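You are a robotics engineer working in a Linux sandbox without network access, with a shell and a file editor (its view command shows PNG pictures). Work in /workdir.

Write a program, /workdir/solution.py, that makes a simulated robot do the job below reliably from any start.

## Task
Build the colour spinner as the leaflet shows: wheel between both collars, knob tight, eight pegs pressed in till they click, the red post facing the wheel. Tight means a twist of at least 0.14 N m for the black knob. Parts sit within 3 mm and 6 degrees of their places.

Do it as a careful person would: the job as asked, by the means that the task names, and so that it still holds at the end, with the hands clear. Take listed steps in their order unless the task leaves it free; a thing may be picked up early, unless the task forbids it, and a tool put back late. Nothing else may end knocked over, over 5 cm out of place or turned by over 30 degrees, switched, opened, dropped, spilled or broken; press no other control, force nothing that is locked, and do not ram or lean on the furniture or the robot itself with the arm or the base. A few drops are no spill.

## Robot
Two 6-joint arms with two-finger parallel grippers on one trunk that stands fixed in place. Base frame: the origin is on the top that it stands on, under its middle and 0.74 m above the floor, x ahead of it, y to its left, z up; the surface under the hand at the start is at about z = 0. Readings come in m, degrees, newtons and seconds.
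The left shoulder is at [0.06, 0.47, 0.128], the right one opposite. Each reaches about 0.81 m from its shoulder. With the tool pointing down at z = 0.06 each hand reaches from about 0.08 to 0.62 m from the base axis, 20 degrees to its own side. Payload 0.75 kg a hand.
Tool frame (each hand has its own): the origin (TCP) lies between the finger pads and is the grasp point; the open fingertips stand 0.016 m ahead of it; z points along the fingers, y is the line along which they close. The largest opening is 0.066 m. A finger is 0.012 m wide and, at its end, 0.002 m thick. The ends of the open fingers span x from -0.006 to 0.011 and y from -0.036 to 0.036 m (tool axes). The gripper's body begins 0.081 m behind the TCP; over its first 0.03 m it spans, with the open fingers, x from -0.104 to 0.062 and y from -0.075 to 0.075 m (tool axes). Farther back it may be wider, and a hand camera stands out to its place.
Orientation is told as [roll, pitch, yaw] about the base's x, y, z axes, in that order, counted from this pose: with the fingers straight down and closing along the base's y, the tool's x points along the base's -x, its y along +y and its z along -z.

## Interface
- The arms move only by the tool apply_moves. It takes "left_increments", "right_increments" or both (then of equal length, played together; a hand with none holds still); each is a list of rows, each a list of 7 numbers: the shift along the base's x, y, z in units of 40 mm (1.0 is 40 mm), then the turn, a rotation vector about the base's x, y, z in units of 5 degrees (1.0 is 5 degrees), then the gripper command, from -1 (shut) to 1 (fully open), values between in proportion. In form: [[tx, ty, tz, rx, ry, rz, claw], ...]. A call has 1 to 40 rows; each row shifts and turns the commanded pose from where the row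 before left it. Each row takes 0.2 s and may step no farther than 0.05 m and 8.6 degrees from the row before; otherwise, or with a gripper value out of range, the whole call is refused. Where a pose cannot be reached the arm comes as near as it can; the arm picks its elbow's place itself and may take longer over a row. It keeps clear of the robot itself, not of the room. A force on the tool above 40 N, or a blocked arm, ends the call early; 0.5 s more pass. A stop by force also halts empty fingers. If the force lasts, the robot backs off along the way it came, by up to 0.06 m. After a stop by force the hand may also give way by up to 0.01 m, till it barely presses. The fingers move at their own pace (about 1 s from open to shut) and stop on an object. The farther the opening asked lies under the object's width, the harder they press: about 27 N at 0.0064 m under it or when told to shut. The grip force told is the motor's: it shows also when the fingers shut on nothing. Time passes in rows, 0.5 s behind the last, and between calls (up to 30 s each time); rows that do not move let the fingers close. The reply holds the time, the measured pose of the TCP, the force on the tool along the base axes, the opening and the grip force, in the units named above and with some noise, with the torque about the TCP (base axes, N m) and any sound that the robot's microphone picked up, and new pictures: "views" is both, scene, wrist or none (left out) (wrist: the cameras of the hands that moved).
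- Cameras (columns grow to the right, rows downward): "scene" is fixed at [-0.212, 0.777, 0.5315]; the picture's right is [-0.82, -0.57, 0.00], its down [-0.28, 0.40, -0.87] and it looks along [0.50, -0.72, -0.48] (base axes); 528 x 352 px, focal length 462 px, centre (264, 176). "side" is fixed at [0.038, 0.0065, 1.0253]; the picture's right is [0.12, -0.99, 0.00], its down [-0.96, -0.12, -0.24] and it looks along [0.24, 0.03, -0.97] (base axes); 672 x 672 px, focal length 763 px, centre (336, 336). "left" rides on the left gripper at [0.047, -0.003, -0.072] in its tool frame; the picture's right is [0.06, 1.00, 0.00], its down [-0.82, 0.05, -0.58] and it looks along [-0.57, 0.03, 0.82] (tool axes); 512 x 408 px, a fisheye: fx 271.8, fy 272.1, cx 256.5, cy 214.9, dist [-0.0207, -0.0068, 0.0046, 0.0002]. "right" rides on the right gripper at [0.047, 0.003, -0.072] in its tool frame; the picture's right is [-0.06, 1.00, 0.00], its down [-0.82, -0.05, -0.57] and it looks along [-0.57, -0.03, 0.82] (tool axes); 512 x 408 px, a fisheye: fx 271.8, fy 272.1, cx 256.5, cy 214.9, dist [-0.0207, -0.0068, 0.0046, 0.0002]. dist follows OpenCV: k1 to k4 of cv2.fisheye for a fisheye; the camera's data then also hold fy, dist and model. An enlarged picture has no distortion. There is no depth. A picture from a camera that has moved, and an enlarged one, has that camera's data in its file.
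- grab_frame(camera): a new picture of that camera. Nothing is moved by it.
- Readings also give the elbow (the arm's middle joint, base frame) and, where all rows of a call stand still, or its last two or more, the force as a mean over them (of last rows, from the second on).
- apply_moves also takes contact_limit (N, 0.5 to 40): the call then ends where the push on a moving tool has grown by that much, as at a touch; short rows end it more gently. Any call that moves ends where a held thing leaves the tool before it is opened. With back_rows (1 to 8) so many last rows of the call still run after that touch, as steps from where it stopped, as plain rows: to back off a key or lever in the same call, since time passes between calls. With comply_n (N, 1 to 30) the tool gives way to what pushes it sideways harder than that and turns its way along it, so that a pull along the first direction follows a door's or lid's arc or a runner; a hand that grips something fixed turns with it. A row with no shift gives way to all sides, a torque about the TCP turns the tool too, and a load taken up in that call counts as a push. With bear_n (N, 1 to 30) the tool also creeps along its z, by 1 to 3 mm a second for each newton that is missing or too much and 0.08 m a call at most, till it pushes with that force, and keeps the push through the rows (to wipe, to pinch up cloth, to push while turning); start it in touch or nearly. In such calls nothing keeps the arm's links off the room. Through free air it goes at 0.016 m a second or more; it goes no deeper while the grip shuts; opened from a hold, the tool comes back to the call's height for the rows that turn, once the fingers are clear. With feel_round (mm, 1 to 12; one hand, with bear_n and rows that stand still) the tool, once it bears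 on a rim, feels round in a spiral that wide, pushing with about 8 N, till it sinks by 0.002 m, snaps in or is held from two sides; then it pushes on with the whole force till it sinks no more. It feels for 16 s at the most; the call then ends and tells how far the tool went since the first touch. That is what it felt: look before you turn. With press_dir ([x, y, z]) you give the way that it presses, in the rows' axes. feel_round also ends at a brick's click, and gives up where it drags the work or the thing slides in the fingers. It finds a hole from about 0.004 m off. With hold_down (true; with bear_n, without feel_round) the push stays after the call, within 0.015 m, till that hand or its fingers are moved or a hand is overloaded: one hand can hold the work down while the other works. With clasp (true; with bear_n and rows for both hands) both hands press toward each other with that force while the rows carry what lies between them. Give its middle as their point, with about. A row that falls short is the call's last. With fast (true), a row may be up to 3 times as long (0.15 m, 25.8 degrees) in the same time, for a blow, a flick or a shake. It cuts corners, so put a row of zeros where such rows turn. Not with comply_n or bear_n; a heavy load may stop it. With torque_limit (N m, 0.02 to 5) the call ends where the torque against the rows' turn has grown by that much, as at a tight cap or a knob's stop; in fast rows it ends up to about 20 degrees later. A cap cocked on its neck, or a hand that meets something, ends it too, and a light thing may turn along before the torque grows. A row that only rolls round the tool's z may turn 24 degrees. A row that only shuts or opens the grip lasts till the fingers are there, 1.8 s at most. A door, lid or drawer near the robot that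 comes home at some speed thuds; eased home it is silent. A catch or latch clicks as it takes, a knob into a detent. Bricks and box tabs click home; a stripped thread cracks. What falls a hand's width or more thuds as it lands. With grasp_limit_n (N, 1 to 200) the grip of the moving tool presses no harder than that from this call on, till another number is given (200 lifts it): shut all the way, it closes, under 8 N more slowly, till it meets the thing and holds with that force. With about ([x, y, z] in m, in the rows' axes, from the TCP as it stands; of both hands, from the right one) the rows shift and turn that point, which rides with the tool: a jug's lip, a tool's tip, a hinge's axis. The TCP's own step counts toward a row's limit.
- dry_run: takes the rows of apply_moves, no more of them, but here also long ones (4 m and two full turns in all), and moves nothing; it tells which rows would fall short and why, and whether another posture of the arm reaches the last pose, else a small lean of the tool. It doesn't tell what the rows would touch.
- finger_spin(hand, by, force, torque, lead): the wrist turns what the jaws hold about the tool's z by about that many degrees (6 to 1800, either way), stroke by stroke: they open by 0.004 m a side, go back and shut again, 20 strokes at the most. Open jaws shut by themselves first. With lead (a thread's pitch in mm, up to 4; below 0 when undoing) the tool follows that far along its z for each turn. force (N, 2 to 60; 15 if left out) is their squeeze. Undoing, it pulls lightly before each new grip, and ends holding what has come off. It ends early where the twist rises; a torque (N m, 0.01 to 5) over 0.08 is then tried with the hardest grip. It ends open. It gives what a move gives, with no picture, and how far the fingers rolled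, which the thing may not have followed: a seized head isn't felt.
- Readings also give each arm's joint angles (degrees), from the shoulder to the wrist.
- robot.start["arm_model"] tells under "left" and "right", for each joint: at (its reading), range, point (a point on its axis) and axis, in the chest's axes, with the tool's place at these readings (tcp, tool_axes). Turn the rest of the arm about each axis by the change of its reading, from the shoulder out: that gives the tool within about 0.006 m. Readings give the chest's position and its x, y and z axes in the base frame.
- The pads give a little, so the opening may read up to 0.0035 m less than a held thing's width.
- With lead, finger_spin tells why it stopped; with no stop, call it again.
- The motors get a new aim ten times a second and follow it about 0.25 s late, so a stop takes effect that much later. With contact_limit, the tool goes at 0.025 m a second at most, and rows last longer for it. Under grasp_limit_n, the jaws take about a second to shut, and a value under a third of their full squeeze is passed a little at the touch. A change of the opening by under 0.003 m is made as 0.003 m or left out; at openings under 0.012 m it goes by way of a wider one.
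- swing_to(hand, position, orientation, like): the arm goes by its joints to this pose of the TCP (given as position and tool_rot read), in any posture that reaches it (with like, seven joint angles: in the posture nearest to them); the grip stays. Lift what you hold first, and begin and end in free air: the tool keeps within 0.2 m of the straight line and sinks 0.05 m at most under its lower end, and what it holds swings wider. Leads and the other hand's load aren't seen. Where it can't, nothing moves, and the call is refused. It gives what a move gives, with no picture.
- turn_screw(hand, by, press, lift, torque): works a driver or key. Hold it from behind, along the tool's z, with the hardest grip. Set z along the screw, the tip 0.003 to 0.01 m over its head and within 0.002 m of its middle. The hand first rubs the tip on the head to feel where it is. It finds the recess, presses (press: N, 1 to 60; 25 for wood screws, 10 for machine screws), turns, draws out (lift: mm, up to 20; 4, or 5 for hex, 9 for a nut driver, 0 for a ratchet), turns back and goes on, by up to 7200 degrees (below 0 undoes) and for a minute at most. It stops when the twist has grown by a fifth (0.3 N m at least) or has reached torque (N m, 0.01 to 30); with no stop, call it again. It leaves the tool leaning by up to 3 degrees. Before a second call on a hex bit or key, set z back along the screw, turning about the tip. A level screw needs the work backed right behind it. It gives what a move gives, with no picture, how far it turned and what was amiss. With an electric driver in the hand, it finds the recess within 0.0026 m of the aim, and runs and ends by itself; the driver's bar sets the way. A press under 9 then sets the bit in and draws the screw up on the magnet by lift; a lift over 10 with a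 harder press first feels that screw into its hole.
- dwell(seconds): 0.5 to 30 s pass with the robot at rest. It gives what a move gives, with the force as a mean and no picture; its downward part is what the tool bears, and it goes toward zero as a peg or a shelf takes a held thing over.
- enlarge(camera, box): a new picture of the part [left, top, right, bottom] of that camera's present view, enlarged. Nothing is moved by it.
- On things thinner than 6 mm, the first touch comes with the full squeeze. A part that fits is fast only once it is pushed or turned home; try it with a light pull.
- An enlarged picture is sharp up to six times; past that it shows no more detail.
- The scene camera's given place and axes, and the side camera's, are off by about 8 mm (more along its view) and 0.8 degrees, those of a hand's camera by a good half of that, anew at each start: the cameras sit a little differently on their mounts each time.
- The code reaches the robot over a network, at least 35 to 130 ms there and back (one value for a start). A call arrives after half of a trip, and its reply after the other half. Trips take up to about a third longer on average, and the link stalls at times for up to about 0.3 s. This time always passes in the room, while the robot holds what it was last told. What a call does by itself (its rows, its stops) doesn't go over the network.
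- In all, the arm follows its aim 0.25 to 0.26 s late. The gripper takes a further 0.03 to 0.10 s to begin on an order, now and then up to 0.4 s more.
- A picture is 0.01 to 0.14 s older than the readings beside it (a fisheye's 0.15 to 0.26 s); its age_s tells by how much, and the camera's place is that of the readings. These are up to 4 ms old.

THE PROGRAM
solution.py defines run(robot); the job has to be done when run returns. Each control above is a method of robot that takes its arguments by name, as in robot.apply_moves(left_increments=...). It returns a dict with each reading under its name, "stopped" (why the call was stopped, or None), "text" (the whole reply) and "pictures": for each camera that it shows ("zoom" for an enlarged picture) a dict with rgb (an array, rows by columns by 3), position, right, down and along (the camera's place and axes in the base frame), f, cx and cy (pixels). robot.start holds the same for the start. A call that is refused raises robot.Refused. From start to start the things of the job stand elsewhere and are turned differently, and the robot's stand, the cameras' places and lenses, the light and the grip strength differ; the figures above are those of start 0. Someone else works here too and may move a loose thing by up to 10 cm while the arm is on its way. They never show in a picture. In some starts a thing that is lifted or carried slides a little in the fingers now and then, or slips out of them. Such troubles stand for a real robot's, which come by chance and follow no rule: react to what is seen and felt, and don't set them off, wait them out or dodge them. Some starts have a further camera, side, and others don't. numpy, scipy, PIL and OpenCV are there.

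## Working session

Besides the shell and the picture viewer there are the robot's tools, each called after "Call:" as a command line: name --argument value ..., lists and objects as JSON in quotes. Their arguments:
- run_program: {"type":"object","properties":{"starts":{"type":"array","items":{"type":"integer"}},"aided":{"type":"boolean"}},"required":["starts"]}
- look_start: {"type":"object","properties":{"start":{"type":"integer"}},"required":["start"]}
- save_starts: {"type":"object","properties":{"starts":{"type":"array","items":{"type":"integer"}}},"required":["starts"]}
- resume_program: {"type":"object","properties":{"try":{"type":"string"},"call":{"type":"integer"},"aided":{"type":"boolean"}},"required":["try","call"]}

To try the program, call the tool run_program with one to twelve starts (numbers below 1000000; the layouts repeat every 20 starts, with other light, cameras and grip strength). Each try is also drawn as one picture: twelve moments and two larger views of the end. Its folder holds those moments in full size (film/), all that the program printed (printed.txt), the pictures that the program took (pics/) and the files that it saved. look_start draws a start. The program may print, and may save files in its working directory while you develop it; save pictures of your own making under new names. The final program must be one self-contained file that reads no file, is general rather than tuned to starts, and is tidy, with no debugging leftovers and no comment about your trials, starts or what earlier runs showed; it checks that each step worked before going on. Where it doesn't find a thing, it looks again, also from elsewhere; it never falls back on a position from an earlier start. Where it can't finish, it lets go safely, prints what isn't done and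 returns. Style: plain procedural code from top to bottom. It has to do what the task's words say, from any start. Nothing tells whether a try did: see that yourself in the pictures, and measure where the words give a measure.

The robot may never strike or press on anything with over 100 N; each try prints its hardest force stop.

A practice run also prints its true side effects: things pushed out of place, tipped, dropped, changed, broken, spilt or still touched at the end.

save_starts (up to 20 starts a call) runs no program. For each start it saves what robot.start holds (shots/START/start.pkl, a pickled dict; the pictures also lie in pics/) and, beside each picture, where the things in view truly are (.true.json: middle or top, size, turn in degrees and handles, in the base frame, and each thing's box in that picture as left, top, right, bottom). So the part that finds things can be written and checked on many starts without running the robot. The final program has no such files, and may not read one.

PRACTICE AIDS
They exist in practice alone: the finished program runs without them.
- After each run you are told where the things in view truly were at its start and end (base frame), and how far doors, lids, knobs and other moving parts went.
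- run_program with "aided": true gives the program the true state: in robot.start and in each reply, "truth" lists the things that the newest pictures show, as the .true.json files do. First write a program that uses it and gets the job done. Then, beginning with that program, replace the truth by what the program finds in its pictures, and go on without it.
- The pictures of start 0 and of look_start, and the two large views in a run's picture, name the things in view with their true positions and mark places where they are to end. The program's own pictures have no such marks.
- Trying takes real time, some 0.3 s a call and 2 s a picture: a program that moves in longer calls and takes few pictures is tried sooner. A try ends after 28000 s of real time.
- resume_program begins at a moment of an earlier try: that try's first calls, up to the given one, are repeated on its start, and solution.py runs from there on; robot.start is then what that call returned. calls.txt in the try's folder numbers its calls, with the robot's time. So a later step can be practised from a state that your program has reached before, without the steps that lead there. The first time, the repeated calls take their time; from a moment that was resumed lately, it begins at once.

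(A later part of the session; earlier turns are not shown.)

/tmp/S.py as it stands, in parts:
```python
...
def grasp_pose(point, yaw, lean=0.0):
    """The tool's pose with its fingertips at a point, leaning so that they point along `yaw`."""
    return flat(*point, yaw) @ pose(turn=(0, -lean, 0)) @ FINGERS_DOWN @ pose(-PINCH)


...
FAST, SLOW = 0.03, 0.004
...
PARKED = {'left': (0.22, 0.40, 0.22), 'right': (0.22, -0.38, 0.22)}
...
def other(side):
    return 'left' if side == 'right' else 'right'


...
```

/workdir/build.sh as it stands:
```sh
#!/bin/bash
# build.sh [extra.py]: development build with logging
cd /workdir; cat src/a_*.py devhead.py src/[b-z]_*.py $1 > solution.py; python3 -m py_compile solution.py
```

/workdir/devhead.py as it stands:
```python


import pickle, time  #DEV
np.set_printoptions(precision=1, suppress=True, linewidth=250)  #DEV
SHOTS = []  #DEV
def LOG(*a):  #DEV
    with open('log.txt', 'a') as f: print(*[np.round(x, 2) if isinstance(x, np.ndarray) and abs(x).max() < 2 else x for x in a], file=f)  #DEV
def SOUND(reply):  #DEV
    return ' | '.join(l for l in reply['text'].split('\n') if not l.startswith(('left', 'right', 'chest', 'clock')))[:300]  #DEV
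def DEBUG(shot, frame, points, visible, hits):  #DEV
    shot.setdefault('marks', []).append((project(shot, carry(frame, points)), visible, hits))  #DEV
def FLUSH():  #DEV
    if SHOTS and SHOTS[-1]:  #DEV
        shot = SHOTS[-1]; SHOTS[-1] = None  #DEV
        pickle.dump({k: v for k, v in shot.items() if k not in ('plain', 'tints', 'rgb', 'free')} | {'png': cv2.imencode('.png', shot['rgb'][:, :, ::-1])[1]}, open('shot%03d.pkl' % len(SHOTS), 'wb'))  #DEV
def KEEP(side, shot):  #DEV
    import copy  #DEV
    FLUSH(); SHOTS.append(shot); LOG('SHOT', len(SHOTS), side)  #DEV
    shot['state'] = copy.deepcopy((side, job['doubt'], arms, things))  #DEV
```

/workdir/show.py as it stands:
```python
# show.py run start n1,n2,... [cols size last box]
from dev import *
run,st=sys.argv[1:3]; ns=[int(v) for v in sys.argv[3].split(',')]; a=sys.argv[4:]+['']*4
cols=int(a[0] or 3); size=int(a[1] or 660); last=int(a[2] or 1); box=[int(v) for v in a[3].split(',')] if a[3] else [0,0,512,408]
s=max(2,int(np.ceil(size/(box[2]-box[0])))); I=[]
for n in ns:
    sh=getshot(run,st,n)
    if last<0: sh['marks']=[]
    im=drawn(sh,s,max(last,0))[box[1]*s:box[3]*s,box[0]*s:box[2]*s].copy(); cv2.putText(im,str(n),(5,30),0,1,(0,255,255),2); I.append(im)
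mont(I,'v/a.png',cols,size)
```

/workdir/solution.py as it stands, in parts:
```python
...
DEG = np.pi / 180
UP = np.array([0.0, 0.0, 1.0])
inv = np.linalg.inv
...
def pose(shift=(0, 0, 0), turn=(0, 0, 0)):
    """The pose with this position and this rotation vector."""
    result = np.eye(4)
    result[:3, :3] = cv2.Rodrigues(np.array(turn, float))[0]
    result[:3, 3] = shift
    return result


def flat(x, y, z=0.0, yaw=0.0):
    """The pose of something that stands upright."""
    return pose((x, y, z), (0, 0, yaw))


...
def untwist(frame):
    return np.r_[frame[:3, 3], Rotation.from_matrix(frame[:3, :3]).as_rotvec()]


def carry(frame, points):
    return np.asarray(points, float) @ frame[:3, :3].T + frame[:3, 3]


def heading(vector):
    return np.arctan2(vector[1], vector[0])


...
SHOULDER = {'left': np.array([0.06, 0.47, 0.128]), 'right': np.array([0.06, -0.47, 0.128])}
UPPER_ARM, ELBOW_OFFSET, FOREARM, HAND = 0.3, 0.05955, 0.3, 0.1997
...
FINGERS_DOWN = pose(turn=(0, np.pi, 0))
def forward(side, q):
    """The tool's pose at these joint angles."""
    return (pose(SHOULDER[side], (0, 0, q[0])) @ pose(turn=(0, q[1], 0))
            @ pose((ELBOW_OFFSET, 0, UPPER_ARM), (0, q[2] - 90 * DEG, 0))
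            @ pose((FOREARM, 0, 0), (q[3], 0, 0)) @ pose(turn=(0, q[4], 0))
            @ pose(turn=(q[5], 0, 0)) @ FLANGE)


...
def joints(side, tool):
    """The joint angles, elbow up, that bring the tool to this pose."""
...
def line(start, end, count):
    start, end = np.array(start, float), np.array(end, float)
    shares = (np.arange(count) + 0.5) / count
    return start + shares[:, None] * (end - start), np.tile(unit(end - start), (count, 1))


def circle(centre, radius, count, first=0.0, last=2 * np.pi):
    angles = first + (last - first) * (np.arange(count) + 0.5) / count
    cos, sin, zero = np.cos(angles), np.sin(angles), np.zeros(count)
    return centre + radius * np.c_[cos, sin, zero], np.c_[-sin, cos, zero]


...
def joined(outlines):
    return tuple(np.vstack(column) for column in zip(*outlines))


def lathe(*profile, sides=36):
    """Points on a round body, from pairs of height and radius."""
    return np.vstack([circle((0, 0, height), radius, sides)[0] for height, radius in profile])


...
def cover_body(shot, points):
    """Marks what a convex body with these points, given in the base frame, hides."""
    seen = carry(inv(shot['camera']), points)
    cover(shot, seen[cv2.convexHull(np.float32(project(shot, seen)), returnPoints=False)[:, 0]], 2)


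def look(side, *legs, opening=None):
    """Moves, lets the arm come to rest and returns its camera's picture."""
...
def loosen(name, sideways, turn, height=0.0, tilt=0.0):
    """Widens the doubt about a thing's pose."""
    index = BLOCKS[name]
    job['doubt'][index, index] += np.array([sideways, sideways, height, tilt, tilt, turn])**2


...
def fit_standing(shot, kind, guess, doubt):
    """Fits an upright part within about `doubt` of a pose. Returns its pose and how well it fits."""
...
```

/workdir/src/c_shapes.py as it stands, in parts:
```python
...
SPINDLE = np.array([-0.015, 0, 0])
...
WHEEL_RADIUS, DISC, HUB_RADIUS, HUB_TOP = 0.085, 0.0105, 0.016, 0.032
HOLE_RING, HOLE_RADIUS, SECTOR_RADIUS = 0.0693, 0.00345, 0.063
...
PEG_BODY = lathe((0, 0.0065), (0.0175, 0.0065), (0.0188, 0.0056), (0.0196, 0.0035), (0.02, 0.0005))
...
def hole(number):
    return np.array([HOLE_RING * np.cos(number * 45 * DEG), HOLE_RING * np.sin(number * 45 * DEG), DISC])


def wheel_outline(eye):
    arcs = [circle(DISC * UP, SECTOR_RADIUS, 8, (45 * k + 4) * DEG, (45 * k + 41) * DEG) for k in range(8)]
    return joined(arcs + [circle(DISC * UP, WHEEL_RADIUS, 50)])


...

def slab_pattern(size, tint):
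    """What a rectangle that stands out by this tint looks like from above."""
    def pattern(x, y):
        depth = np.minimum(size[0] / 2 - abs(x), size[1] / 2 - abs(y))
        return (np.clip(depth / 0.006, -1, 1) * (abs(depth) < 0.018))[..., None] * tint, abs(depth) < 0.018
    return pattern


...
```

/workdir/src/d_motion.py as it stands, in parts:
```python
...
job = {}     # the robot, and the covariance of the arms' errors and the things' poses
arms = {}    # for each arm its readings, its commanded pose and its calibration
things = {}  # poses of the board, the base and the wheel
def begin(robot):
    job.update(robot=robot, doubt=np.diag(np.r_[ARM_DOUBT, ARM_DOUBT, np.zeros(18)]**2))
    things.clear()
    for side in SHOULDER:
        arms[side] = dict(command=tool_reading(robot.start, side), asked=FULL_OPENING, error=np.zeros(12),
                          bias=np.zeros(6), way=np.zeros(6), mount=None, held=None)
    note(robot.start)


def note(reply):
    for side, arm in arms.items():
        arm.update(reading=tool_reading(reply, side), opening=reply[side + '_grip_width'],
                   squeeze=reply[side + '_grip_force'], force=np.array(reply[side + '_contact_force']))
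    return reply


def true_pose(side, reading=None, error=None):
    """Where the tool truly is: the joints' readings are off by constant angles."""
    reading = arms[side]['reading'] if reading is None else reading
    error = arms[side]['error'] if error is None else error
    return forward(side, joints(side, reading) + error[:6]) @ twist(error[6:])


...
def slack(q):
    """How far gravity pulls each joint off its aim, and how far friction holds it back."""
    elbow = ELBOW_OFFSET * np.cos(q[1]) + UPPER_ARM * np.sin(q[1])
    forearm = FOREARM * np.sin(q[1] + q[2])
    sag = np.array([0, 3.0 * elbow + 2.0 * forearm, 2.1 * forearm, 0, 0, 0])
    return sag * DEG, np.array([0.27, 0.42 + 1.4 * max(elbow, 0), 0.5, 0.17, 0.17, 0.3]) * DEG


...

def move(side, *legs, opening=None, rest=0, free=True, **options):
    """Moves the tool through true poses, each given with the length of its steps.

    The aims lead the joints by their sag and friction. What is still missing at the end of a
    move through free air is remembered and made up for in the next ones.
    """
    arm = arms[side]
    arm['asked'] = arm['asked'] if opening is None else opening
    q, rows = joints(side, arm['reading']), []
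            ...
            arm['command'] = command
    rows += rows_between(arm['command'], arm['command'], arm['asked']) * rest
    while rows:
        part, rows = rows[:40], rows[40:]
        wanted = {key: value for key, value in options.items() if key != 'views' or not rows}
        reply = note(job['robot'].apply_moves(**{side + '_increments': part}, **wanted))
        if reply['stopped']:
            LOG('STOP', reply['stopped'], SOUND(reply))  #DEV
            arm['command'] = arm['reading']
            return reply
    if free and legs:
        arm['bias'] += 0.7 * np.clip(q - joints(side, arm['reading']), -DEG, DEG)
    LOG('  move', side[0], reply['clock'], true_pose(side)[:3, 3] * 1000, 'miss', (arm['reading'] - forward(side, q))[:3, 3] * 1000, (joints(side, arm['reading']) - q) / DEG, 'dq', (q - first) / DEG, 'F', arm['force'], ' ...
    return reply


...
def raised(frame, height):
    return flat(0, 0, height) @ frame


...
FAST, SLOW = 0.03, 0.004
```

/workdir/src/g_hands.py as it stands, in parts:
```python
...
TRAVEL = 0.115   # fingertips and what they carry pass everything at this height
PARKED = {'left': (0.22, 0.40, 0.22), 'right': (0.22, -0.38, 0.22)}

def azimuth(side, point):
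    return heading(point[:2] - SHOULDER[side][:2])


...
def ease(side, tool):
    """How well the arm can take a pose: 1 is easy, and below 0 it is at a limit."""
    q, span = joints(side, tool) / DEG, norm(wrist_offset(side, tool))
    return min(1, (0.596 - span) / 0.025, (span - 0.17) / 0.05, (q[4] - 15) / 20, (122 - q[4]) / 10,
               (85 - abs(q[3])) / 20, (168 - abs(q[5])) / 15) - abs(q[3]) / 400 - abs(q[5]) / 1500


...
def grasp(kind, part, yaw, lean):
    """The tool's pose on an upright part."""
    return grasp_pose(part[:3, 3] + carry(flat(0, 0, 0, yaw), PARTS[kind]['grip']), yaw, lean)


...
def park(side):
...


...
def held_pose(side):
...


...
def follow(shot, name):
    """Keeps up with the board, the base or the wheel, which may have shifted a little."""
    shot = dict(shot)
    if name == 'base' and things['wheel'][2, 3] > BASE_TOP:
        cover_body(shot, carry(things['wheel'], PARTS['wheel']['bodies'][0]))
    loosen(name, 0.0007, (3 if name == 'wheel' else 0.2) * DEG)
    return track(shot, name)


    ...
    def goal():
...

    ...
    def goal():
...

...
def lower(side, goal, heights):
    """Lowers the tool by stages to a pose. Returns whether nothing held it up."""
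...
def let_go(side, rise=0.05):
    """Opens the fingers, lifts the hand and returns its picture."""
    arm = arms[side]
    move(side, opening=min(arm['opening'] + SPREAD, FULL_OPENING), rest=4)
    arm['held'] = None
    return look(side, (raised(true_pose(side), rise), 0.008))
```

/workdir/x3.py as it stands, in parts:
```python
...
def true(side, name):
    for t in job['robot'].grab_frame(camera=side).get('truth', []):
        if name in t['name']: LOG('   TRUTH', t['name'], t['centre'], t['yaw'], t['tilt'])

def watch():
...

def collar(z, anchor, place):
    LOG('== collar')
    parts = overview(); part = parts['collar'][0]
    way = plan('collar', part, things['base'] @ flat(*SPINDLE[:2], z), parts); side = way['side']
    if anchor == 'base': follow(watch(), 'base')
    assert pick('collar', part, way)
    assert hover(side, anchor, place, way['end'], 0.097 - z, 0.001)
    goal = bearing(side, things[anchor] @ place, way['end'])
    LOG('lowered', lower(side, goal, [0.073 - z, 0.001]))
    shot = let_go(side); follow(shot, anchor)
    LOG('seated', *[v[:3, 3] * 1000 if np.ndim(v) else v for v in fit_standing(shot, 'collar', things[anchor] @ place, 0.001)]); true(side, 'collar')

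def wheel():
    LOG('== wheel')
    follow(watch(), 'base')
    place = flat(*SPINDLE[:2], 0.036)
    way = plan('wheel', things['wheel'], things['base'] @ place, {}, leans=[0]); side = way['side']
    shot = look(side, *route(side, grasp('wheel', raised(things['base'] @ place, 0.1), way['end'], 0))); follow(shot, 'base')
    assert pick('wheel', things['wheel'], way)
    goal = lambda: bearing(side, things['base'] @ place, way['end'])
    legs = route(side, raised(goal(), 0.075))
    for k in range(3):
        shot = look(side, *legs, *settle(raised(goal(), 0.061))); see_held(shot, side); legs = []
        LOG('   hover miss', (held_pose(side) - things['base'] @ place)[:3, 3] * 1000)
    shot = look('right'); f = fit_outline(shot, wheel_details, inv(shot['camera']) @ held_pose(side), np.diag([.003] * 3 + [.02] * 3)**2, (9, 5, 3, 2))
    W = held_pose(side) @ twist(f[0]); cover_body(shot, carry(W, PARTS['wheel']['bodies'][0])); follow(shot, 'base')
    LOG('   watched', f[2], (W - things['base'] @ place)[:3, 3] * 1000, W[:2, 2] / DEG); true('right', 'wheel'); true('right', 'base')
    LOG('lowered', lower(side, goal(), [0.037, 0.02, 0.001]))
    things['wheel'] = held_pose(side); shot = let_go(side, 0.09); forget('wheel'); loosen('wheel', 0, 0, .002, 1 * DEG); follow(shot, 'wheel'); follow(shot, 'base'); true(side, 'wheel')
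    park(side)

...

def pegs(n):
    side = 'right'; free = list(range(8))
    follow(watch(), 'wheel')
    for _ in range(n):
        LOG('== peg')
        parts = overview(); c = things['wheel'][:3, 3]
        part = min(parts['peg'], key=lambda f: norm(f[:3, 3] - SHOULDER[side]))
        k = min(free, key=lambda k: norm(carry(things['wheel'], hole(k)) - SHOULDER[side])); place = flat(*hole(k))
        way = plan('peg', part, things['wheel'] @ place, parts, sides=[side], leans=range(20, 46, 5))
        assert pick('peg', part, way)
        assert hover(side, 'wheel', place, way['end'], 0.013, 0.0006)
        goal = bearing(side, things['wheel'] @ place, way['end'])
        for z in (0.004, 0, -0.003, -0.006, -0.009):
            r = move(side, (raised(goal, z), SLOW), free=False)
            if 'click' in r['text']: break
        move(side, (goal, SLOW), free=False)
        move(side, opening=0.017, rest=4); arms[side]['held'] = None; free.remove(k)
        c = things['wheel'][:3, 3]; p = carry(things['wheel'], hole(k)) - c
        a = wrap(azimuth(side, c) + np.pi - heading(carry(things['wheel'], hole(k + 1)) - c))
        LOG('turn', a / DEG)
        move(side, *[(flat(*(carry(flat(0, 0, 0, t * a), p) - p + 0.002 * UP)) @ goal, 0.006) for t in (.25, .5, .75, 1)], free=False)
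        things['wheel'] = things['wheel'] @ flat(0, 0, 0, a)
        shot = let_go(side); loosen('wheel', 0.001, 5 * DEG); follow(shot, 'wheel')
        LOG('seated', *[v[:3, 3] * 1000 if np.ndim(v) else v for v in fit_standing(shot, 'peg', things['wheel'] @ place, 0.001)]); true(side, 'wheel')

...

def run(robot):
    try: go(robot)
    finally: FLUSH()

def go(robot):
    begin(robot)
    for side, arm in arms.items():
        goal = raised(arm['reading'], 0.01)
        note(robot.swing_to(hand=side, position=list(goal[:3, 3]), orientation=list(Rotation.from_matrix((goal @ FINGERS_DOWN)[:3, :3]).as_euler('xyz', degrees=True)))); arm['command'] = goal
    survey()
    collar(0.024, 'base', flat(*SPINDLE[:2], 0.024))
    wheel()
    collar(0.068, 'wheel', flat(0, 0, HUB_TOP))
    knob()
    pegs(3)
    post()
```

```bash
cd /workdir && python3 - <<'EOF'
p='src/c_shapes.py'; s=open(p).read()
old=s[s.index('def wheel_outline(eye):'):s.index('def slab_pattern')]
new='''def spokes(aside):
    """The straight borders of the coloured sectors, each shifted sideways by these lengths."""
    return [line(*carry(flat(0, 0, DISC, k * 45 * DEG), [(0.024, shift, 0), (0.061, shift, 0)]), 5)
            for k in range(8) for shift in aside]


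WHEEL_ARCS = [circle(DISC * UP, SECTOR_RADIUS, 10, (45 * k + 4) * DEG, (45 * k + 41) * DEG) for k in range(8)]
WHEEL_OUTLINE = joined(WHEEL_ARCS + spokes([0]) + [circle(DISC * UP, WHEEL_RADIUS, 50)])
WHEEL_DETAILS = joined(WHEEL_ARCS + [circle(DISC * UP, WHEEL_RADIUS, 80)]
                       + [circle(hole(k), HOLE_RADIUS, 12) for k in range(8)])


def wheel_outline(eye):
    return WHEEL_OUTLINE


def wheel_details(eye):
    return WHEEL_DETAILS


'''
s=s.replace(old,new); open(p,'w').write(s)

p='src/d_motion.py'; s=open(p).read()
s=s.replace('''            arm['command'] = arm['reading']
            return reply
''','''            lose_aim(side)
            return reply
''')
s=s.replace('''def move(side, *legs''','''def lose_aim(side):
    """After a stop or a call that steers by itself, the commanded pose is only roughly known."""
    arm = arms[side]
    q = joints(side, arm['reading'])
    arm.update(command=forward(side, q - slack(q)[0] + arm['bias']), aim_known=False)


def regain_aim(side):
    """Sets the commanded pose anew. The hand has to be in free air."""
    arm = arms[side]
    if not arm['aim_known']:
        aim = raised(arm['reading'], 0.01)
        angles = Rotation.from_matrix((aim @ FINGERS_DOWN)[:3, :3]).as_euler('xyz', degrees=True)
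        note(job['robot'].swing_to(hand=side, position=aim[:3, 3].tolist(), orientation=angles.tolist(), like=arm['angles']))
        arm.update(command=aim, aim_known=True)


def move(side, *legs''')
s=s.replace("bias=np.zeros(6), way=np.zeros(6), mount=None, held=None)","bias=np.zeros(6), way=np.zeros(6), mount=None, held=None, aim_known=False)")
s=s.replace("force=np.array(reply[side + '_contact_force']))","angles=list(reply[side + '_joint angles']),\n                   force=np.array(reply[side + '_contact_force']), moment=np.array(reply[side + '_moment']))")
s=s.replace("    if free and legs:\n","    TORQUE(side, q)  #DEV\n    if free and legs and arm['aim_known']:\n")
s=s.replace("'F', arm['force'], 'w'","'F', arm['force'], 'M', arm['moment'], 'w'")
open(p,'w').write(s)

p='src/g_hands.py'; s=open(p).read()
s=s.replace("PARKED = {'left': (0.22, 0.40, 0.22), 'right': (0.22, -0.38, 0.22)}","PARKED = {'left': (0.36, 0.38, 0.18), 'right': (0.36, -0.32, 0.18)}")
s=s.replace('''    return min(1, (0.596''','''    elbow = SHOULDER[side] + carry(flat(0, 0, 0, q[0] * DEG) @ pose(turn=(0, q[1] * DEG, 0)), (ELBOW_OFFSET, 0, UPPER_ARM))
    return min(1, (0.505 - abs(elbow[1])) / 0.025, (0.596''')
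s=s.replace('''    return look(side, (raised(true_pose(side), rise), 0.008))''','''    shot = look(side, (raised(true_pose(side), rise), 0.008))
    regain_aim(side)
    return shot''')
s=s.replace('''    loosen(name, 0.0007''','''    if name == 'wheel':
        for body in job['on wheel']:
            cover_body(shot, carry(things['wheel'], body))
    loosen(name, 0.0007''')
open(p,'w').write(s)

s=open('devhead.py').read()
s=s.replace("if not l.startswith(('left', 'right', 'chest', 'clock'))","if not l.startswith(('left', 'right', 'chest', 'clock', 'hardest', 'stops so'))")
s+='''def TORQUE(side, goal):  #DEV
    arm = arms[side]; q = joints(side, arm['reading']); T = forward(side, q)  #DEV
    J = np.array([np.r_[(forward(side, q + d) - T)[:3, 3], untwist(forward(side, q + d) @ inv(T))[3:]] for d in 1e-5 * np.eye(6)]) / 1e-5  #DEV
    with open('tau.txt', 'a') as f: print(int(side == 'left'), int(arm['aim_known']), *q, *(joints(side, arm['command']) - q), *(J @ np.r_[arm['force'], arm['moment']]), *goal, *arm['way'], file=f)  #DEV
class COUNTED:  #DEV
    def __init__(self, robot, n=0): self.robot, self.n, self.start, self.Refused = robot, n, robot.start, robot.Refused  #DEV
    def __getattr__(self, name):  #DEV
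        self.n += 1; return getattr(self.robot, name)  #DEV
def CHECK(name):  #DEV
    LOG('CHECK', name, 'call', job['robot'].n)  #DEV
    pickle.dump(({k: v for k, v in job.items() if k != 'robot'}, arms, things, job['robot'].n), open('state%03d.pkl' % job['robot'].n, 'wb'))  #DEV
def RESTORE(robot):  #DEV
    import base64  #DEV
    j, a, t, n = pickle.loads(base64.b64decode(STATE)); job.update(j, robot=COUNTED(robot, n)); arms.update(a); things.update(t)  #DEV
'''
open('devhead.py','w').write(s)
open('build.sh','w').write('''#!/bin/bash
# build.sh extra.py [state.pkl]: development build with logging
cd /workdir; cat src/a_*.py devhead.py src/[b-z]_*.py $1 > solution.py
if [ -n "$2" ]; then echo "STATE = '$(base64 -w0 $2)'" >> solution.py; else echo "STATE = None" >> solution.py; fi
python3 -m py_compile solution.py
''')

s=open('x3.py').read()
s=s[:s.index('def run(robot):')]+'''def run(robot):
    try: go(robot)
    finally: FLUSH()

def go(robot):
    if STATE: RESTORE(robot)
    else:
        begin(COUNTED(robot)); job['step'] = 0; job['on wheel'] = [lathe((DISC, HUB_RADIUS), (HUB_TOP, HUB_RADIUS))]; job['free'] = list(range(8))
        regain_aim('left'); regain_aim('right')
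    steps = [survey, lambda: collar(0.024, 'base', flat(*SPINDLE[:2], 0.024)), wheel, lambda: collar(0.068, 'wheel', flat(0, 0, HUB_TOP)), knob, screw] + [peg] * 3 + [post]
    for job['step'] in range(job['step'], len(steps)):
        CHECK(job['step']); steps[job['step']]()

def feel(side, force, **kw):
    r = note(job['robot'].apply_moves(**{side + '_increments': [[0] * 6 + [-1]] * kw.pop('n', 5)}, bear_n=force, press_dir=[0, 0, -1], **kw)); lose_aim(side)
    LOG('  FEEL', r['clock'], true_pose(side)[:3, 3] * 1000, 'part', held_pose(side)[:3, 3] * 1000, arms[side]['force'], SOUND(r)); return r
'''
s=s.replace('''    LOG('lowered', lower(side, goal, [0.073 - z, 0.001]))''','''    if not lower(side, goal, [0.076 - z, 0.07 - z, 0.001]): feel(side, 5, feel_round=3)''')
s=s.replace('''    LOG('lowered', lower(side, goal(), [0.037, 0.02, 0.001]))
    things['wheel'] = held_pose(side);''','''    if not lower(side, flat(0.001, 0.001) @ goal(), [0.038, 0.02, 0.001]): feel(side, 5, feel_round=3)
    things['wheel'] = flat(*(things['base'] @ place)[:3, 3], heading(held_pose(side)[:, 0]));''')
a=s.index("    for k in range(3):\n        r = note(job['robot'].finger_spin"); b=s.index('def pegs')
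s=s[:a]+'''
def screw():
    side = 'left'; arm = arms[side]; place = flat(0, 0, 0.044)
    job['on wheel'].append(lathe((HUB_TOP, 0.016), (0.078, 0.016)))
    z = held_pose(side)[2, 3] - 0.001
    def at(yaw, z): return grasp('knob', flat(*things['wheel'][:2, 3], z), azimuth(side, things['wheel'][:3, 3]) + yaw * DEG, 0)
    yaw = heading(true_pose(side)[:, 1]) / DEG - 90 - azimuth(side, things['wheel'][:3, 3]) / DEG
    for k in range(12):
        for a in np.arange(yaw - 48, -150, -48):
            r = move(side, (at(a, z), 0.03), free=False, torque_limit=0.15)
            if r['stopped']: break
        true(side, 'knob')
        if r['stopped']: break
        move(side, opening=0.042, rest=3); arm['held'] = None
        yaw = 144; z = max(z - 0.0008, 0.0805)
        shot = look(side, (at(0, z), 0.035)); follow(shot, 'wheel'); f = fit_standing(shot, 'knob', flat(*things['wheel'][:2, 3], z), 0.002); LOG('knob', f[0][:3, 3] * 1000, f[1])
        move(side, (at(yaw, z), 0.035)); move(side, opening=0, rest=3)
    move(side, rest=3); true(side, 'base')
    for a in range(6):
        r = note(job['robot'].apply_moves(left_increments=[[0, 0, 0, 0, 0, -0.2, -1]] + [[0] * 6 + [-1]] * 2)); LOG('twist', arm['angles'][-1], arm['moment'], SOUND(r))
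    true(side, 'base'); true(side, 'knob'); lose_aim(side)
    shot = let_go(side); follow(shot, 'wheel'); follow(shot, 'base')
    LOG('seated', *[v[:3, 3] * 1000 if np.ndim(v) else v for v in fit_standing(shot, 'knob', things['wheel'] @ place, 0.001)])
    park(side)
    shot = watch(); loosen('wheel', 0.001, 10 * DEG); follow(shot, 'wheel')

'''+s[b:]
s=s.replace('''def pegs(n):
    side = 'right'; free = list(range(8))
    follow(watch(), 'wheel')
    for _ in range(n):''','''def peg():
    side = 'right'; free = job['free']
    if True:''')
s=s.replace('''        for z in (0.004, 0, -0.003, -0.006, -0.009):
            r = move(side, (raised(goal, z), SLOW), free=False)
            if 'click' in r['text']: break
        move(side, (goal, SLOW), free=False)
''','''        move(side, (raised(goal, 0.002), SLOW), free=False)
        for force in (8, 12, 16, 20, 25):
            r = feel(side, force, n=15)
            if 'click' in r['text']: break
        true(side, 'peg'); goal = true_pose(side); job['on wheel'].append(PEG_BODY + hole(k))
''')
s=s.replace("if name in t['name']: LOG","if name in t['name'] and (name != 'peg' or t['centre'][2] > 0.03): LOG")
open('x3.py','w').write(s)
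EOF
./build.sh x3.py
```

```text
(no output)
```

Call:
run_program --starts '[0,9]' --aided true

```text
start 0: the program crashed; ended at 190 s after 71 calls; force stops 0; side effects: none; picture: runs/011_start0/film.png
truly, at the start (base frame, m): spindle base middle [0.295, 0.139, 0.046], turned -93.0 degrees; brass collar middle [0.34, -0.103, 0.02], turned -90.0 degrees; colour wheel middle [0.321, 0.407, 0.022], turned -99.0 degrees; brass collar middle [0.34, -0.157, 0.02], turned -90.0 degrees; red marker post middle [0.358, -0.046, 0.045], turned -180.0 degrees; black knob middle [0.352, -0.219, 0.028], turned -45.0 degrees; white peg middle [0.28, -0.065, 0.02], turned -90.0 degrees; white peg middle [0.28, -0.11, 0.02], turned -90.0 degrees; white peg middle [0.28, -0.155, 0.02], turned -90.0 degrees; white peg middle [0.28, -0.2, 0.02], turned -90.0 degrees; white peg middle [0.232, -0.065, 0.02], turned -90.0 degrees; white peg middle [0.232, -0.11, 0.02], turned -90.0 degrees; white peg middle [0.232, -0.155, 0.02], turned -90.0 degrees; white peg middle [0.232, -0.2, 0.02], turned -90.0 degrees; peg board middle [0.29, -0.133, 0.007], turned -90.0 degrees; colour spinner leaflet middle [0.586, 0.203, 0.133], turned -84.0 degrees
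truly, at the end (base frame, m): spindle base middle [0.295, 0.139, 0.046], turned -93.0 degrees; brass collar middle [0.296, 0.154, 0.074], turned -164.0 degrees; colour wheel middle [0.296, 0.154, 0.052], turned -138.0 degrees; brass collar middle [0.296, 0.154, 0.03], turned -136.0 degrees; red marker post middle [0.358, -0.046, 0.045], turned -180.0 degrees; black knob middle [0.174, -0.038, 0.014], turned -24.0 degrees; white peg middle [0.28, -0.065, 0.02], turned -90.0 degrees; white peg middle [0.28, -0.11, 0.02], turned -90.0 degrees; white peg middle [0.28, -0.155, 0.02], turned -90.0 degrees; white peg middle [0.28, -0.2, 0.02], turned -90.0 degrees; white peg middle [0.232, -0.065, 0.02], turned -90.0 degrees; white peg middle [0.232, -0.11, 0.02], turned -90.0 degrees; white peg middle [0.232, -0.155, 0.02], turned -90.0 degrees; white peg middle [0.232, -0.2, 0.02], turned -90.0 degrees; peg board middle [0.29, -0.133, 0.007], turned -90.0 degrees
Traceback (most recent call last):
  File "solution.py", line 1144, in run
    try: go(robot)
         ~~^^^^^^^
  File "solution.py", line 1154, in go
    CHECK(job['step']); steps[job['step']]()
                        ~~~~~~~~~~~~~~~~~~^^
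  File "solution.py", line 1077, in knob
    assert pick('knob', part, way)
           ~~~~^^^^^^^^^^^^^^^^^^^
AssertionError

start 9: the program crashed; ended at 197 s after 73 calls; force stops 0; side effects: none; picture: runs/011_start9/film.png
truly, at the start (base frame, m): spindle base middle [0.312, 0.131, 0.046], turned 173.0 degrees; brass collar middle [0.34, -0.103, 0.02], turned -90.0 degrees; colour wheel middle [0.341, 0.408, 0.022], turned -96.0 degrees; brass collar middle [0.34, -0.157, 0.02], turned -90.0 degrees; red marker post middle [0.358, -0.046, 0.045], turned -180.0 degrees; black knob middle [0.321, -0.224, 0.028], turned -63.0 degrees; white peg middle [0.28, -0.065, 0.02], turned -90.0 degrees; white peg middle [0.28, -0.11, 0.02], turned -90.0 degrees; white peg middle [0.28, -0.155, 0.02], turned -90.0 degrees; white peg middle [0.28, -0.2, 0.02], turned -90.0 degrees; white peg middle [0.232, -0.065, 0.02], turned -90.0 degrees; white peg middle [0.232, -0.11, 0.02], turned -90.0 degrees; white peg middle [0.232, -0.155, 0.02], turned -90.0 degrees; white peg middle [0.232, -0.2, 0.02], turned -90.0 degrees; peg board middle [0.29, -0.133, 0.007], turned -90.0 degrees; colour spinner leaflet middle [0.574, 0.249, 0.133], turned -91.0 degrees
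truly, at the end (base frame, m): spindle base middle [0.313, 0.131, 0.046], turned 173.0 degrees; brass collar middle [0.327, 0.129, 0.074], turned -123.0 degrees; colour wheel middle [0.327, 0.13, 0.052], turned -135.0 degrees; brass collar middle [0.328, 0.129, 0.03], turned -2.0 degrees; red marker post middle [0.358, -0.046, 0.045], turned -180.0 degrees; black knob middle [0.191, 0.021, 0.014], turned -43.0 degrees; white peg middle [0.28, -0.065, 0.02], turned -90.0 degrees; white peg middle [0.28, -0.11, 0.02], turned -90.0 degrees; white peg middle [0.28, -0.155, 0.02], turned -90.0 degrees; white peg middle [0.28, -0.2, 0.02], turned -90.0 degrees; white peg middle [0.232, -0.065, 0.02], turned -90.0 degrees; white peg middle [0.232, -0.11, 0.02], turned -90.0 degrees; white peg middle [0.232, -0.155, 0.02], turned -90.0 degrees; white peg middle [0.232, -0.2, 0.02], turned -90.0 degrees; peg board middle [0.29, -0.133, 0.007], turned -90.0 degrees; wheel tray middle [0.341, 0.408, 0.007], turned -96.0 degrees
Traceback (most recent call last):
  File "solution.py", line 1144, in run
    try: go(robot)
         ~~^^^^^^^
  File "solution.py", line 1154, in go
    CHECK(job['step']); steps[job['step']]()
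                        ~~~~~~~~~~~~~~~~~~^^
  File "solution.py", line 1077, in knob
    assert pick('knob', part, way)
           ~~~~^^^^^^^^^^^^^^^^^^^
AssertionError
```

```bash
cd /workdir && for s in 0 9; do grep "FEEL" -B2 runs/011_start$s/log.txt | cut -c1-330; tail -7 runs/011_start$s/log.txt | cut -c1-200; done; n=$(ls runs/011_start9/shot* | wc -l); python3 show.py 11 9 $((n-1)),$n 2 700 3
```

```text
   hover miss [ 0.4 -0.7 -4.7]
  move r 64.2 [296.9 146.4 103.5] miss [0.7 0.3 5.5] [-0.1 -0.4 -0.2  0.   0.1  0.5] dq [ 0.   0.5  2.3  0.  -3.   0.1] F [-0.6 -1.1  7.7] M [-0.1  0.   0.1] w 0.0215 27.2 
  FEEL 69.2 [296.6 145.7  94. ] part [299.7 154.2  72. ] [-0.1 -1.3 -0.3] the right tool went since the first touch: [-0.0003, -0.0009, -0.0095] | stopped in row 5 (right hand): it sank and bears again, or is held from two sides; the commanded pose is now the measured one
see board 0.96 219 [ 0.8 -0.5  0.8] [ 0.  -0.1 -0.4] at [ 296.7 -133.4   -1.1] -89.4 err [ 1.3  0.3 -0.5 -2.   0.2 -5. ]
   refit knob [178.8 -39.2  -0.1] 0.73
  move l 189.8 [186.8  -9.1 165.4] miss [  9.   29.9 144.3] [  1.6 -12.   -7.2   0.1  18.9  -0.4] dq [ -1.6  10.1   4.8   0.1 -14.6  -0.5] F [ 0.5 -1.3  1.7] M [ 0.  0. -0.] w 0.0492 0.1 
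SHOT 42 left
see board 0.94 214 [-1.2 -0.7 -0.9] [-0.   0.1 -0.1] at [ 296.2 -132.4   -1.1] -89.5 err [ 1.2  0.2 -0.5 -2.   0.1 -5. ]
   refit knob [179.1 -38.8  -0.3] 0.50
   pick miss None
  move r 64.8 [327.8 120.2  90.9] miss [-0.1  0.2  1. ] [ 0.   0.1 -0.6 -0.1  0.7 -0. ] dq [-0.   0.2  0.9  0.1 -1.2  0.1] F [-0.6 -0.8  1.4] M [-0.1  0.  -0. ] w 0.0212 33.5 
  move r 67.7 [328.2 120.2  49.2] miss [0.2 0.2 4.4] [-0.  -0.2 -0.5  0.1  0.7 -0.1] dq [-0.   2.6  4.3  0.2 -7.2 -0.1] F [-2.1 -6.   5.7] M [-0.1  0.1  0. ] w 0.0212 33.5 
  FEEL 73.5 [328.7 120.8  45.1] part [331.  125.6  24.8] [-1.7 -1.9  2.8] the right tool went since the first touch: [0.0005, 0.0006, -0.004] | stopped in row 5 (right hand): it sank and bears again, or is held from two sides; the commanded pose is now the measured one
[164.3  81.4   0. ] 0.0
  move r 191.8 [238.  -82.9 398.4] miss [-128.2  234.8  203.1] [ 40.6  28.7 -82.8  -4.   42.2   4.2] dq [-44.4 -22.5  60.    3.7 -26.1  -4.9] F [-2.  -2.1 -2.2] M [ 0.  0. -0.] w 0.0482 0.0 
PLAN knob left lean 0 yaw -30 end -52 0.97
  move l 196.8 [164.2  80.3  53.8] miss [-0.2 -1.1 -1.3] [ 0.1  0.1  0.1 -0.4 -0.5  0.1] dq [-58.6  24.4  -2.4   0.3 -21.9 -28.3] F [ 0.9 -0.9  1.1] M [0. 0. 0.] w 0.0493 0.1 
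SHOT 42 left
see board 0.97 61 [ 1.1 -0.6  0.1] [0. 0. 0.] at [ 291.1 -136.8    0. ] -90.6 err [-0.1  0.3 -0.7 -1.4 -1.4  1.4]
   refit knob [168.7  81.5   0. ] 0.00
```

View /workdir/v/a.png

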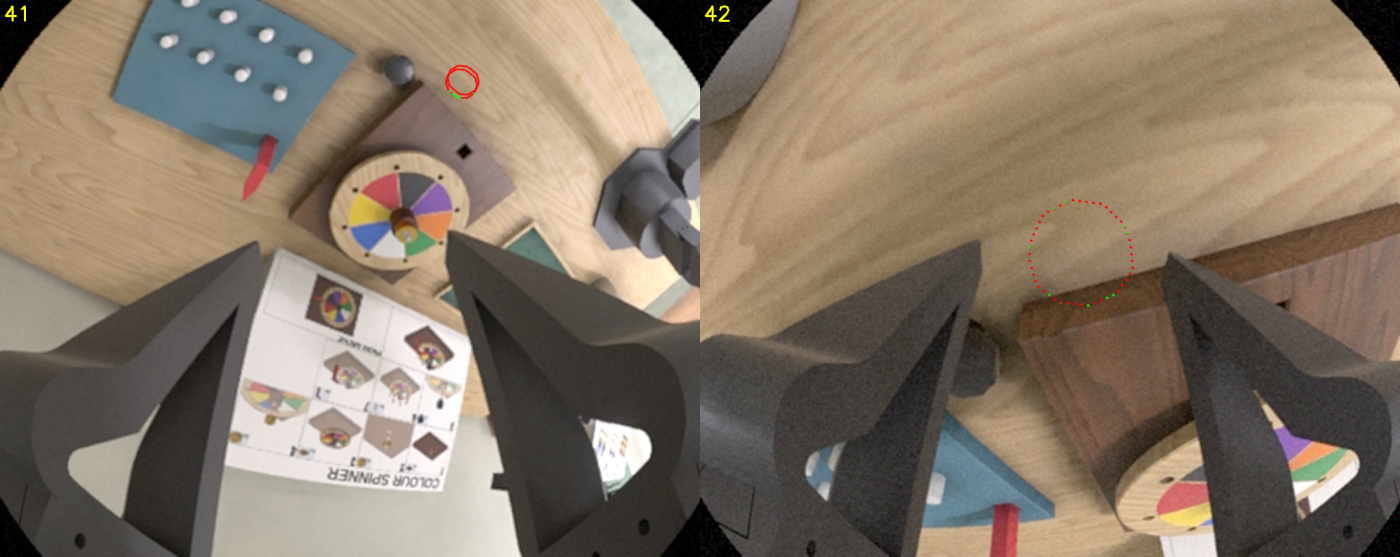

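```bash
cd /workdir && for s in 0 9; do grep "== knob" -A60 runs/011_start$s/log.txt | grep -v "spot\|SHOT\|^see" | cut -c1-330; done
```

```text
== knob
  move r 157.2 [ 349.9 -133.6  176.1] miss [-1.7 -0.1  1.1] [ 0.2 -0.2  0.1 -0.   0.2  0.3] dq [-19.8 -25.3  29.6   0.2  31.6  48.5] F [2.4 2.6 0. ] M [ 0.  -0.1  0. ] w 0.0659 0.0 
relay (np.float64(1.0184390889145858), np.float64(0.18000000000000002), np.float64(-0.039999999999999994))
PLAN knob right lean 0 yaw 40 end 59 0.99
  move r 161.8 [ 361.7 -218.7   68.7] miss [1.5 0.1 0.9] [-0.1 -0.  -0.1 -0.1 -0.1 -0.7] dq [ -9.3  -4.1  27.7  -0.1 -23.7 -49.3] F [ 0.2 -0.1  1.3] M [-0.   0.1  0. ] w 0.0488 0.0 
   refit knob [ 360.1 -219.1   12.7] 0.81
  move r 165.2 [ 359.7 -219.    32. ] miss [-0.3  0.2 -1.6] [-0.1  0.1  0.2  0.3 -0.4  0.3] dq [ 0.   3.2  2.9  0.1 -5.8  2.1] F [-0.3  0.2  1.5] M [-0.  0.  0.] w 0.0488 0.1 
   refit knob [ 359.8 -219.1   12.9] 0.73
   pick miss [-0.   0.1  1.9]
  move r 167.3 [ 359.8 -219.1   31.9] miss [ 0.  -0.2 -0.1] [-0.   0.  -0.   0.   0.1  0.1] dq [0. 0. 0. 0. 0. 0.] F [0.1 0.6 3.5] M [0.  0.  0.1] w 0.0289 27.3 
  move r 170.0 [ 361.7 -218.2   62.8] miss [1.9 0.9 0.9] [-0.   0.3 -0.6 -0.1  0.4  0.4] dq [-0.  -2.9 -2.2 -0.   5.2  0. ] F [ 0.  -0.7 -2.2] M [ 0.1 -0.  -0. ] w 0.0289 27.4 
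   held knob 1.00 [ 0.3  0.3 -0.5] [-0.2  0.5  0.8] in tool [-0.5 -0.1 19.5] world [ 362.1 -218.    43.3] [0.6 0.3]
  move r 175.1 [180.4 -41.3  27.4] miss [ 0.9 -0.8 -0.2] [-0.1 -0.1  0.2 -0.2 -0.2 -0.4] dq [ 34.7  11.6 -10.7  -0.3  -1.4  12.9] F [0.9 0.6 1.2] M [-0.1 -0.   0. ] w 0.0289 27.3 
  move r 176.0 [178.8 -40.   19.4] miss [-0.7  0.6 -0.2] [ 0.2 -0.1  0.1 -0.1 -0.3  0.1] dq [ 0.1  0.9  0.3  0.2 -1.1  0.4] F [0.1 0.2 2.6] M [-0.1  0.   0.1] w 0.0289 27.0 
  move r 177.6 [177.5 -40.9  17.7] miss [-1.4 -0.8 -1.6] [-0.   0.2  0.   0.4  0.2  0. ] dq [0. 0. 0. 0. 0. 0.] F [ 1.3 -1.3  0.9] M [ 0.  -0.1  0. ] w 0.047 0.0 
  move r 180.2 [175.8 -39.7  68.7] miss [-1.7  1.2  1.1] [ 0.2  0.1 -0.4  0.1  0.4  0.4] dq [ 0.  -4.3 -3.6 -0.   7.9  0. ] F [-0.2  0.3 -1. ] M [ 0. -0. -0.] w 0.047 0.0 
[179.  -39.5   0.1] 0.7291666666666666
  move r 183.8 [ 363.5 -319.8  194.9] miss [-0.5  0.1 -1.2] [ 0.2 -0.   0.3 -0.3 -0.2 -0.1] dq [-48.6 -25.6   9.8  -0.1  15.9  10.5] F [-2.4 -2.2 -1.3] M [ 0.1 -0.   0. ] w 0.047 0.0 
PLAN knob left lean 0 yaw -62 end -53 0.99
  move l 187.6 [187.2 -15.9 136.9] miss [ 8.8 23.4 81.7] [ 1.5 -8.1 -1.8 -0.   9.5 -1.9] dq [-60.5  46.1 -38.4   0.3  -6.8   1.9] F [-1.8  4.9 -1.7] M [-0.1  0.   0.1] w 0.0492 0.1 
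   refit knob [178.8 -39.2  -0.1] 0.73
  move l 189.8 [186.8  -9.1 165.4] miss [  9.   29.9 144.3] [  1.6 -12.   -7.2   0.1  18.9  -0.4] dq [ -1.6  10.1   4.8   0.1 -14.6  -0.5] F [ 0.5 -1.3  1.7] M [ 0.  0. -0.] w 0.0492 0.1 
   refit knob [179.1 -38.8  -0.3] 0.50
   pick miss None
== knob
  move r 163.1 [ 347.7 -135.5  178.1] miss [1.9 1.2 2.1] [-0.1  0.1 -0.6 -0.1  0.   0.3] dq [-16.1 -28.5  35.8  -0.   21.7  49.2] F [1.7 3.6 1.1] M [ 0. -0.  0.] w 0.0655 0.0 
relay (np.float64(1.0178885438199983), np.float64(0.16000000000000003), np.float64(0.08000000000000004))
PLAN knob right lean 10 yaw 13 end 50 0.95
  move r 167.1 [ 318.9 -228.3   70. ] miss [ 0.6 -0.1  0.6] [-0.1 -0.2  0.1 -0.1 -0.3 -0. ] dq [ -3.2 -14.   42.   -7.1 -35.7 -12.3] F [ 0.8 -0.2  1.3] M [-0.  0.  0.] w 0.0486 0.0 
   refit knob [ 321.6 -228.1   13.7] 0.89
  move r 170.5 [ 318.9 -228.8   36. ] miss [0.  0.  0.8] [ 0.  -0.1 -0.1  0.   0.3  0.1] dq [-0.3  4.   2.7 -0.2 -6.7 -2. ] F [0.6 0.6 1.6] M [-0.  0.  0.] w 0.0486 0.0 
   refit knob [ 322.1 -228.    13.6] 0.65
   pick miss [ 0.3  0.1 -0.9]
  move r 172.6 [ 319.4 -229.1   35.8] miss [ 0.5 -0.3 -0.2] [-0.1  0.   0.  -0.1 -0.1  0.2] dq [0. 0. 0. 0. 0. 0.] F [-0.1 -1.   7.3] M [-0.1  0.   0. ] w 0.0302 32.6 
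  move r 175.3 [ 320.3 -229.3   65.6] miss [ 0.9 -0.2 -0.2] [ 0.1  0.1 -0.1 -0.4 -0.   0.7] dq [-0.  -3.5 -2.4  0.7  5.8 -1. ] F [ 0.5  0.1 -2.1] M [ 0. -0. -0.] w 0.0302 32.6 
   held knob 0.97 [ 0.6 -0.1 -0.2] [-0.  -1.1 -2. ] in tool [ 0.5 -0.1 22.6] world [ 323.7 -228.7   43.3] [-1.3 -0. ]
  move r 178.5 [190.   11.9 147.5] miss [ 31.7 -65.2 116.9] [ -4.8 -17.6   7.5   0.2  10.2   1.1] dq [ 35.7  38.9 -55.1   2.1  17.1  -1.8] F [-0.4 -3.7 -0.6] M [ 0.  0. -0.] w 0.0302 32.5 
  move r 186.1 [191.8  15.6 163.1] miss [ 33.6 -61.5 140.6] [ -4.9 -19.4   6.1   0.3  10.9  -0.3] dq [  4.8  18.2  -6.9  -0.3 -11.4  -1. ] F [0.5 0.6 0.8] M [-0.  0. -0.] w 0.0302 32.9 
  move r 187.7 [191.1  15.3 161.7] miss [-0.8 -0.3 -1.4] [ 0.1  0.1  0.1 -0.1  0.1  0. ] dq [0. 0. 0. 0. 0. 0.] F [ 0.3 -1.3  0.6] M [ 0.  0. -0.] w 0.0482 0.1 heard: thud
  move r 190.8 [221.1 -48.7 349.6] miss [ 30.9 -63.1 138.2] [ -6.1  -3.6 -22.2   0.9  24.1  -1.5] dq [ 0.   0.  -9.6  0.1  9.6 -0.8] F [-0.9 -2.8 -2.8] M [ 0. -0.  0.] w 0.0482 0.0 
[164.3  81.4   0. ] 0.0
  move r 191.8 [238.  -82.9 398.4] miss [-128.2  234.8  203.1] [ 40.6  28.7 -82.8  -4.   42.2   4.2] dq [-44.4 -22.5  60.    3.7 -26.1  -4.9] F [-2.  -2.1 -2.2] M [ 0.  0. -0.] w 0.0482 0.0 
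PLAN knob left lean 0 yaw -30 end -52 0.97
  move l 196.8 [164.2  80.3  53.8] miss [-0.2 -1.1 -1.3] [ 0.1  0.1  0.1 -0.4 -0.5  0.1] dq [-58.6  24.4  -2.4   0.3 -21.9 -28.3] F [ 0.9 -0.9  1.1] M [0. 0. 0.] w 0.0493 0.1 
   refit knob [168.7  81.5   0. ] 0.00
```

```bash
cd /workdir && cat > x4.py <<'EOF'

def run(robot):
    begin(COUNTED(robot)); regain_aim('left'); regain_aim('right')
    for side in ('right', 'left'):
        move(other(side), (grasp_pose(PARKED[other(side)], 0), FAST))
        sg = 1 if side == 'right' else -1
        move(side, (grasp_pose((0.25, -0.15 * sg, 0.12), sg * 50 * DEG), FAST))
        c = arms[side]['command']; shown = 0
        for lean, dyaw in ((0, 0), (30, 0), (0, -60), (0, 60)):
            for z in (0.005, 0.11):
                LOG(side, 'lean', lean, 'dyaw', dyaw, 'z', z)
                for y in (-0.15, -0.1, -0.05, 0, 0.05, 0.1):
                    rows, last = [], c; xs = np.arange(0.28, 0.05, -0.01)
                    for x in xs:
                        p = np.array([x, y * sg, z]); g = grasp_pose(p, azimuth(side, p) + sg * dyaw * DEG, lean * DEG)
                        rows.append([*map(float, (g - last)[:3, 3] / 0.04), *map(float, untwist(g @ inv(last))[3:] / (5 * DEG)), 1.0]); last = g
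                    r = robot.dry_run(**{side + '_increments': rows})
                    LOG('  y', y, r['text'].replace('\n', ' | ')[:700])
EOF
./build.sh x4.py
```

```text
(no output)
```

Call:
run_program --starts '[0]' --aided true

```text
start 0: the program ran to its end; ended at 16 s after 102 calls; force stops 0; side effects: none; picture: runs/012_start0/film.png
truly, at the start (base frame, m): spindle base middle [0.295, 0.139, 0.046], turned -93.0 degrees; brass collar middle [0.34, -0.103, 0.02], turned -90.0 degrees; colour wheel middle [0.321, 0.407, 0.022], turned -99.0 degrees; brass collar middle [0.34, -0.157, 0.02], turned -90.0 degrees; red marker post middle [0.358, -0.046, 0.045], turned -180.0 degrees; black knob middle [0.352, -0.219, 0.028], turned -45.0 degrees; white peg middle [0.28, -0.065, 0.02], turned -90.0 degrees; white peg middle [0.28, -0.11, 0.02], turned -90.0 degrees; white peg middle [0.28, -0.155, 0.02], turned -90.0 degrees; white peg middle [0.28, -0.2, 0.02], turned -90.0 degrees; white peg middle [0.232, -0.065, 0.02], turned -90.0 degrees; white peg middle [0.232, -0.11, 0.02], turned -90.0 degrees; white peg middle [0.232, -0.155, 0.02], turned -90.0 degrees; white peg middle [0.232, -0.2, 0.02], turned -90.0 degrees; peg board middle [0.29, -0.133, 0.007], turned -90.0 degrees; colour spinner leaflet middle [0.586, 0.203, 0.133], turned -84.0 degrees
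truly, at the end (base frame, m): spindle base middle [0.295, 0.139, 0.046], turned -93.0 degrees; brass collar middle [0.34, -0.103, 0.02], turned -90.0 degrees; colour wheel middle [0.321, 0.407, 0.022], turned -99.0 degrees; brass collar middle [0.34, -0.157, 0.02], turned -90.0 degrees; red marker post middle [0.358, -0.046, 0.045], turned -180.0 degrees; black knob middle [0.352, -0.219, 0.028], turned -45.0 degrees; white peg middle [0.28, -0.065, 0.02], turned -90.0 degrees; white peg middle [0.28, -0.11, 0.02], turned -90.0 degrees; white peg middle [0.28, -0.155, 0.02], turned -90.0 degrees; white peg middle [0.28, -0.2, 0.02], turned -90.0 degrees; white peg middle [0.232, -0.065, 0.02], turned -90.0 degrees; white peg middle [0.232, -0.11, 0.02], turned -90.0 degrees; white peg middle [0.232, -0.155, 0.02], turned -90.0 degrees; white peg middle [0.232, -0.2, 0.02], turned -90.0 degrees; peg board middle [0.29, -0.133, 0.007], turned -90.0 degrees; wheel tray middle [0.321, 0.407, 0.007], turned -99.0 degrees
```

```bash
cd /workdir && grep -v move runs/012_start0/log.txt | head -8 | cut -c1-700
```

```text
right lean 0 dyaw 0 z 0.005
  y -0.15 right hand would fall short: row 16, 17, 18, 19, 20, 21, 22, 23, 24 (row 16: the arm would meet the robot's body; short by 0.006 m and 1.0 degrees; no clear posture reaches the last pose from here; it does with the tool turned by [-1.0, 30.0, 0.0] degrees about the base axes)
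  y -0.1 right hand would fall short: row 15, 16, 17, 18, 19, 20, 21, 22, 23, 24 (row 15: the arm would meet the robot's body; short by 0.008 m and 1.0 degrees; no clear posture reaches the last pose from here; it does with the tool turned by [-1.0, 30.0, 0.0] degrees about the base axes)
  y -0.05 right hand would fall short: row 14, 15, 16, 17, 18, 19, 20, 21, 22, 23, 24 (row 14: the arm would meet the robot's body; short by 0.01 m and 1.0 degrees; no clear posture reaches the last pose from here)
  y 0 right hand would fall short: row 13, 14, 15, 16, 17, 18, 19, 20, 21, 22, 23, 24 (row 13: the arm would meet the robot's body; short by 0.012 m and 1.0 degrees; no clear posture reaches the last pose from here)
  y 0.05 right hand would fall short: row 12, 13, 14, 15, 16, 17, 18, 19, 20, 21, 22, 23, 24 (row 12: the arm would meet the robot's body; short by 0.013 m and 1.0 degrees; no clear posture reaches the last pose from here)
  y 0.1 right hand would fall short: row 1, 2, 3, 4, 5, 10, 11, 12, 13, 14, 15, 16, 17, 18, 19, 20, 21, 22, 23, 24 (row 1: joint 2 at its end (1 is at the shoulder); short by 0.017 m and 1.0 degrees; no clear posture reaches the last pose from here)
right lean 0 dyaw 0 z 0.11
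```

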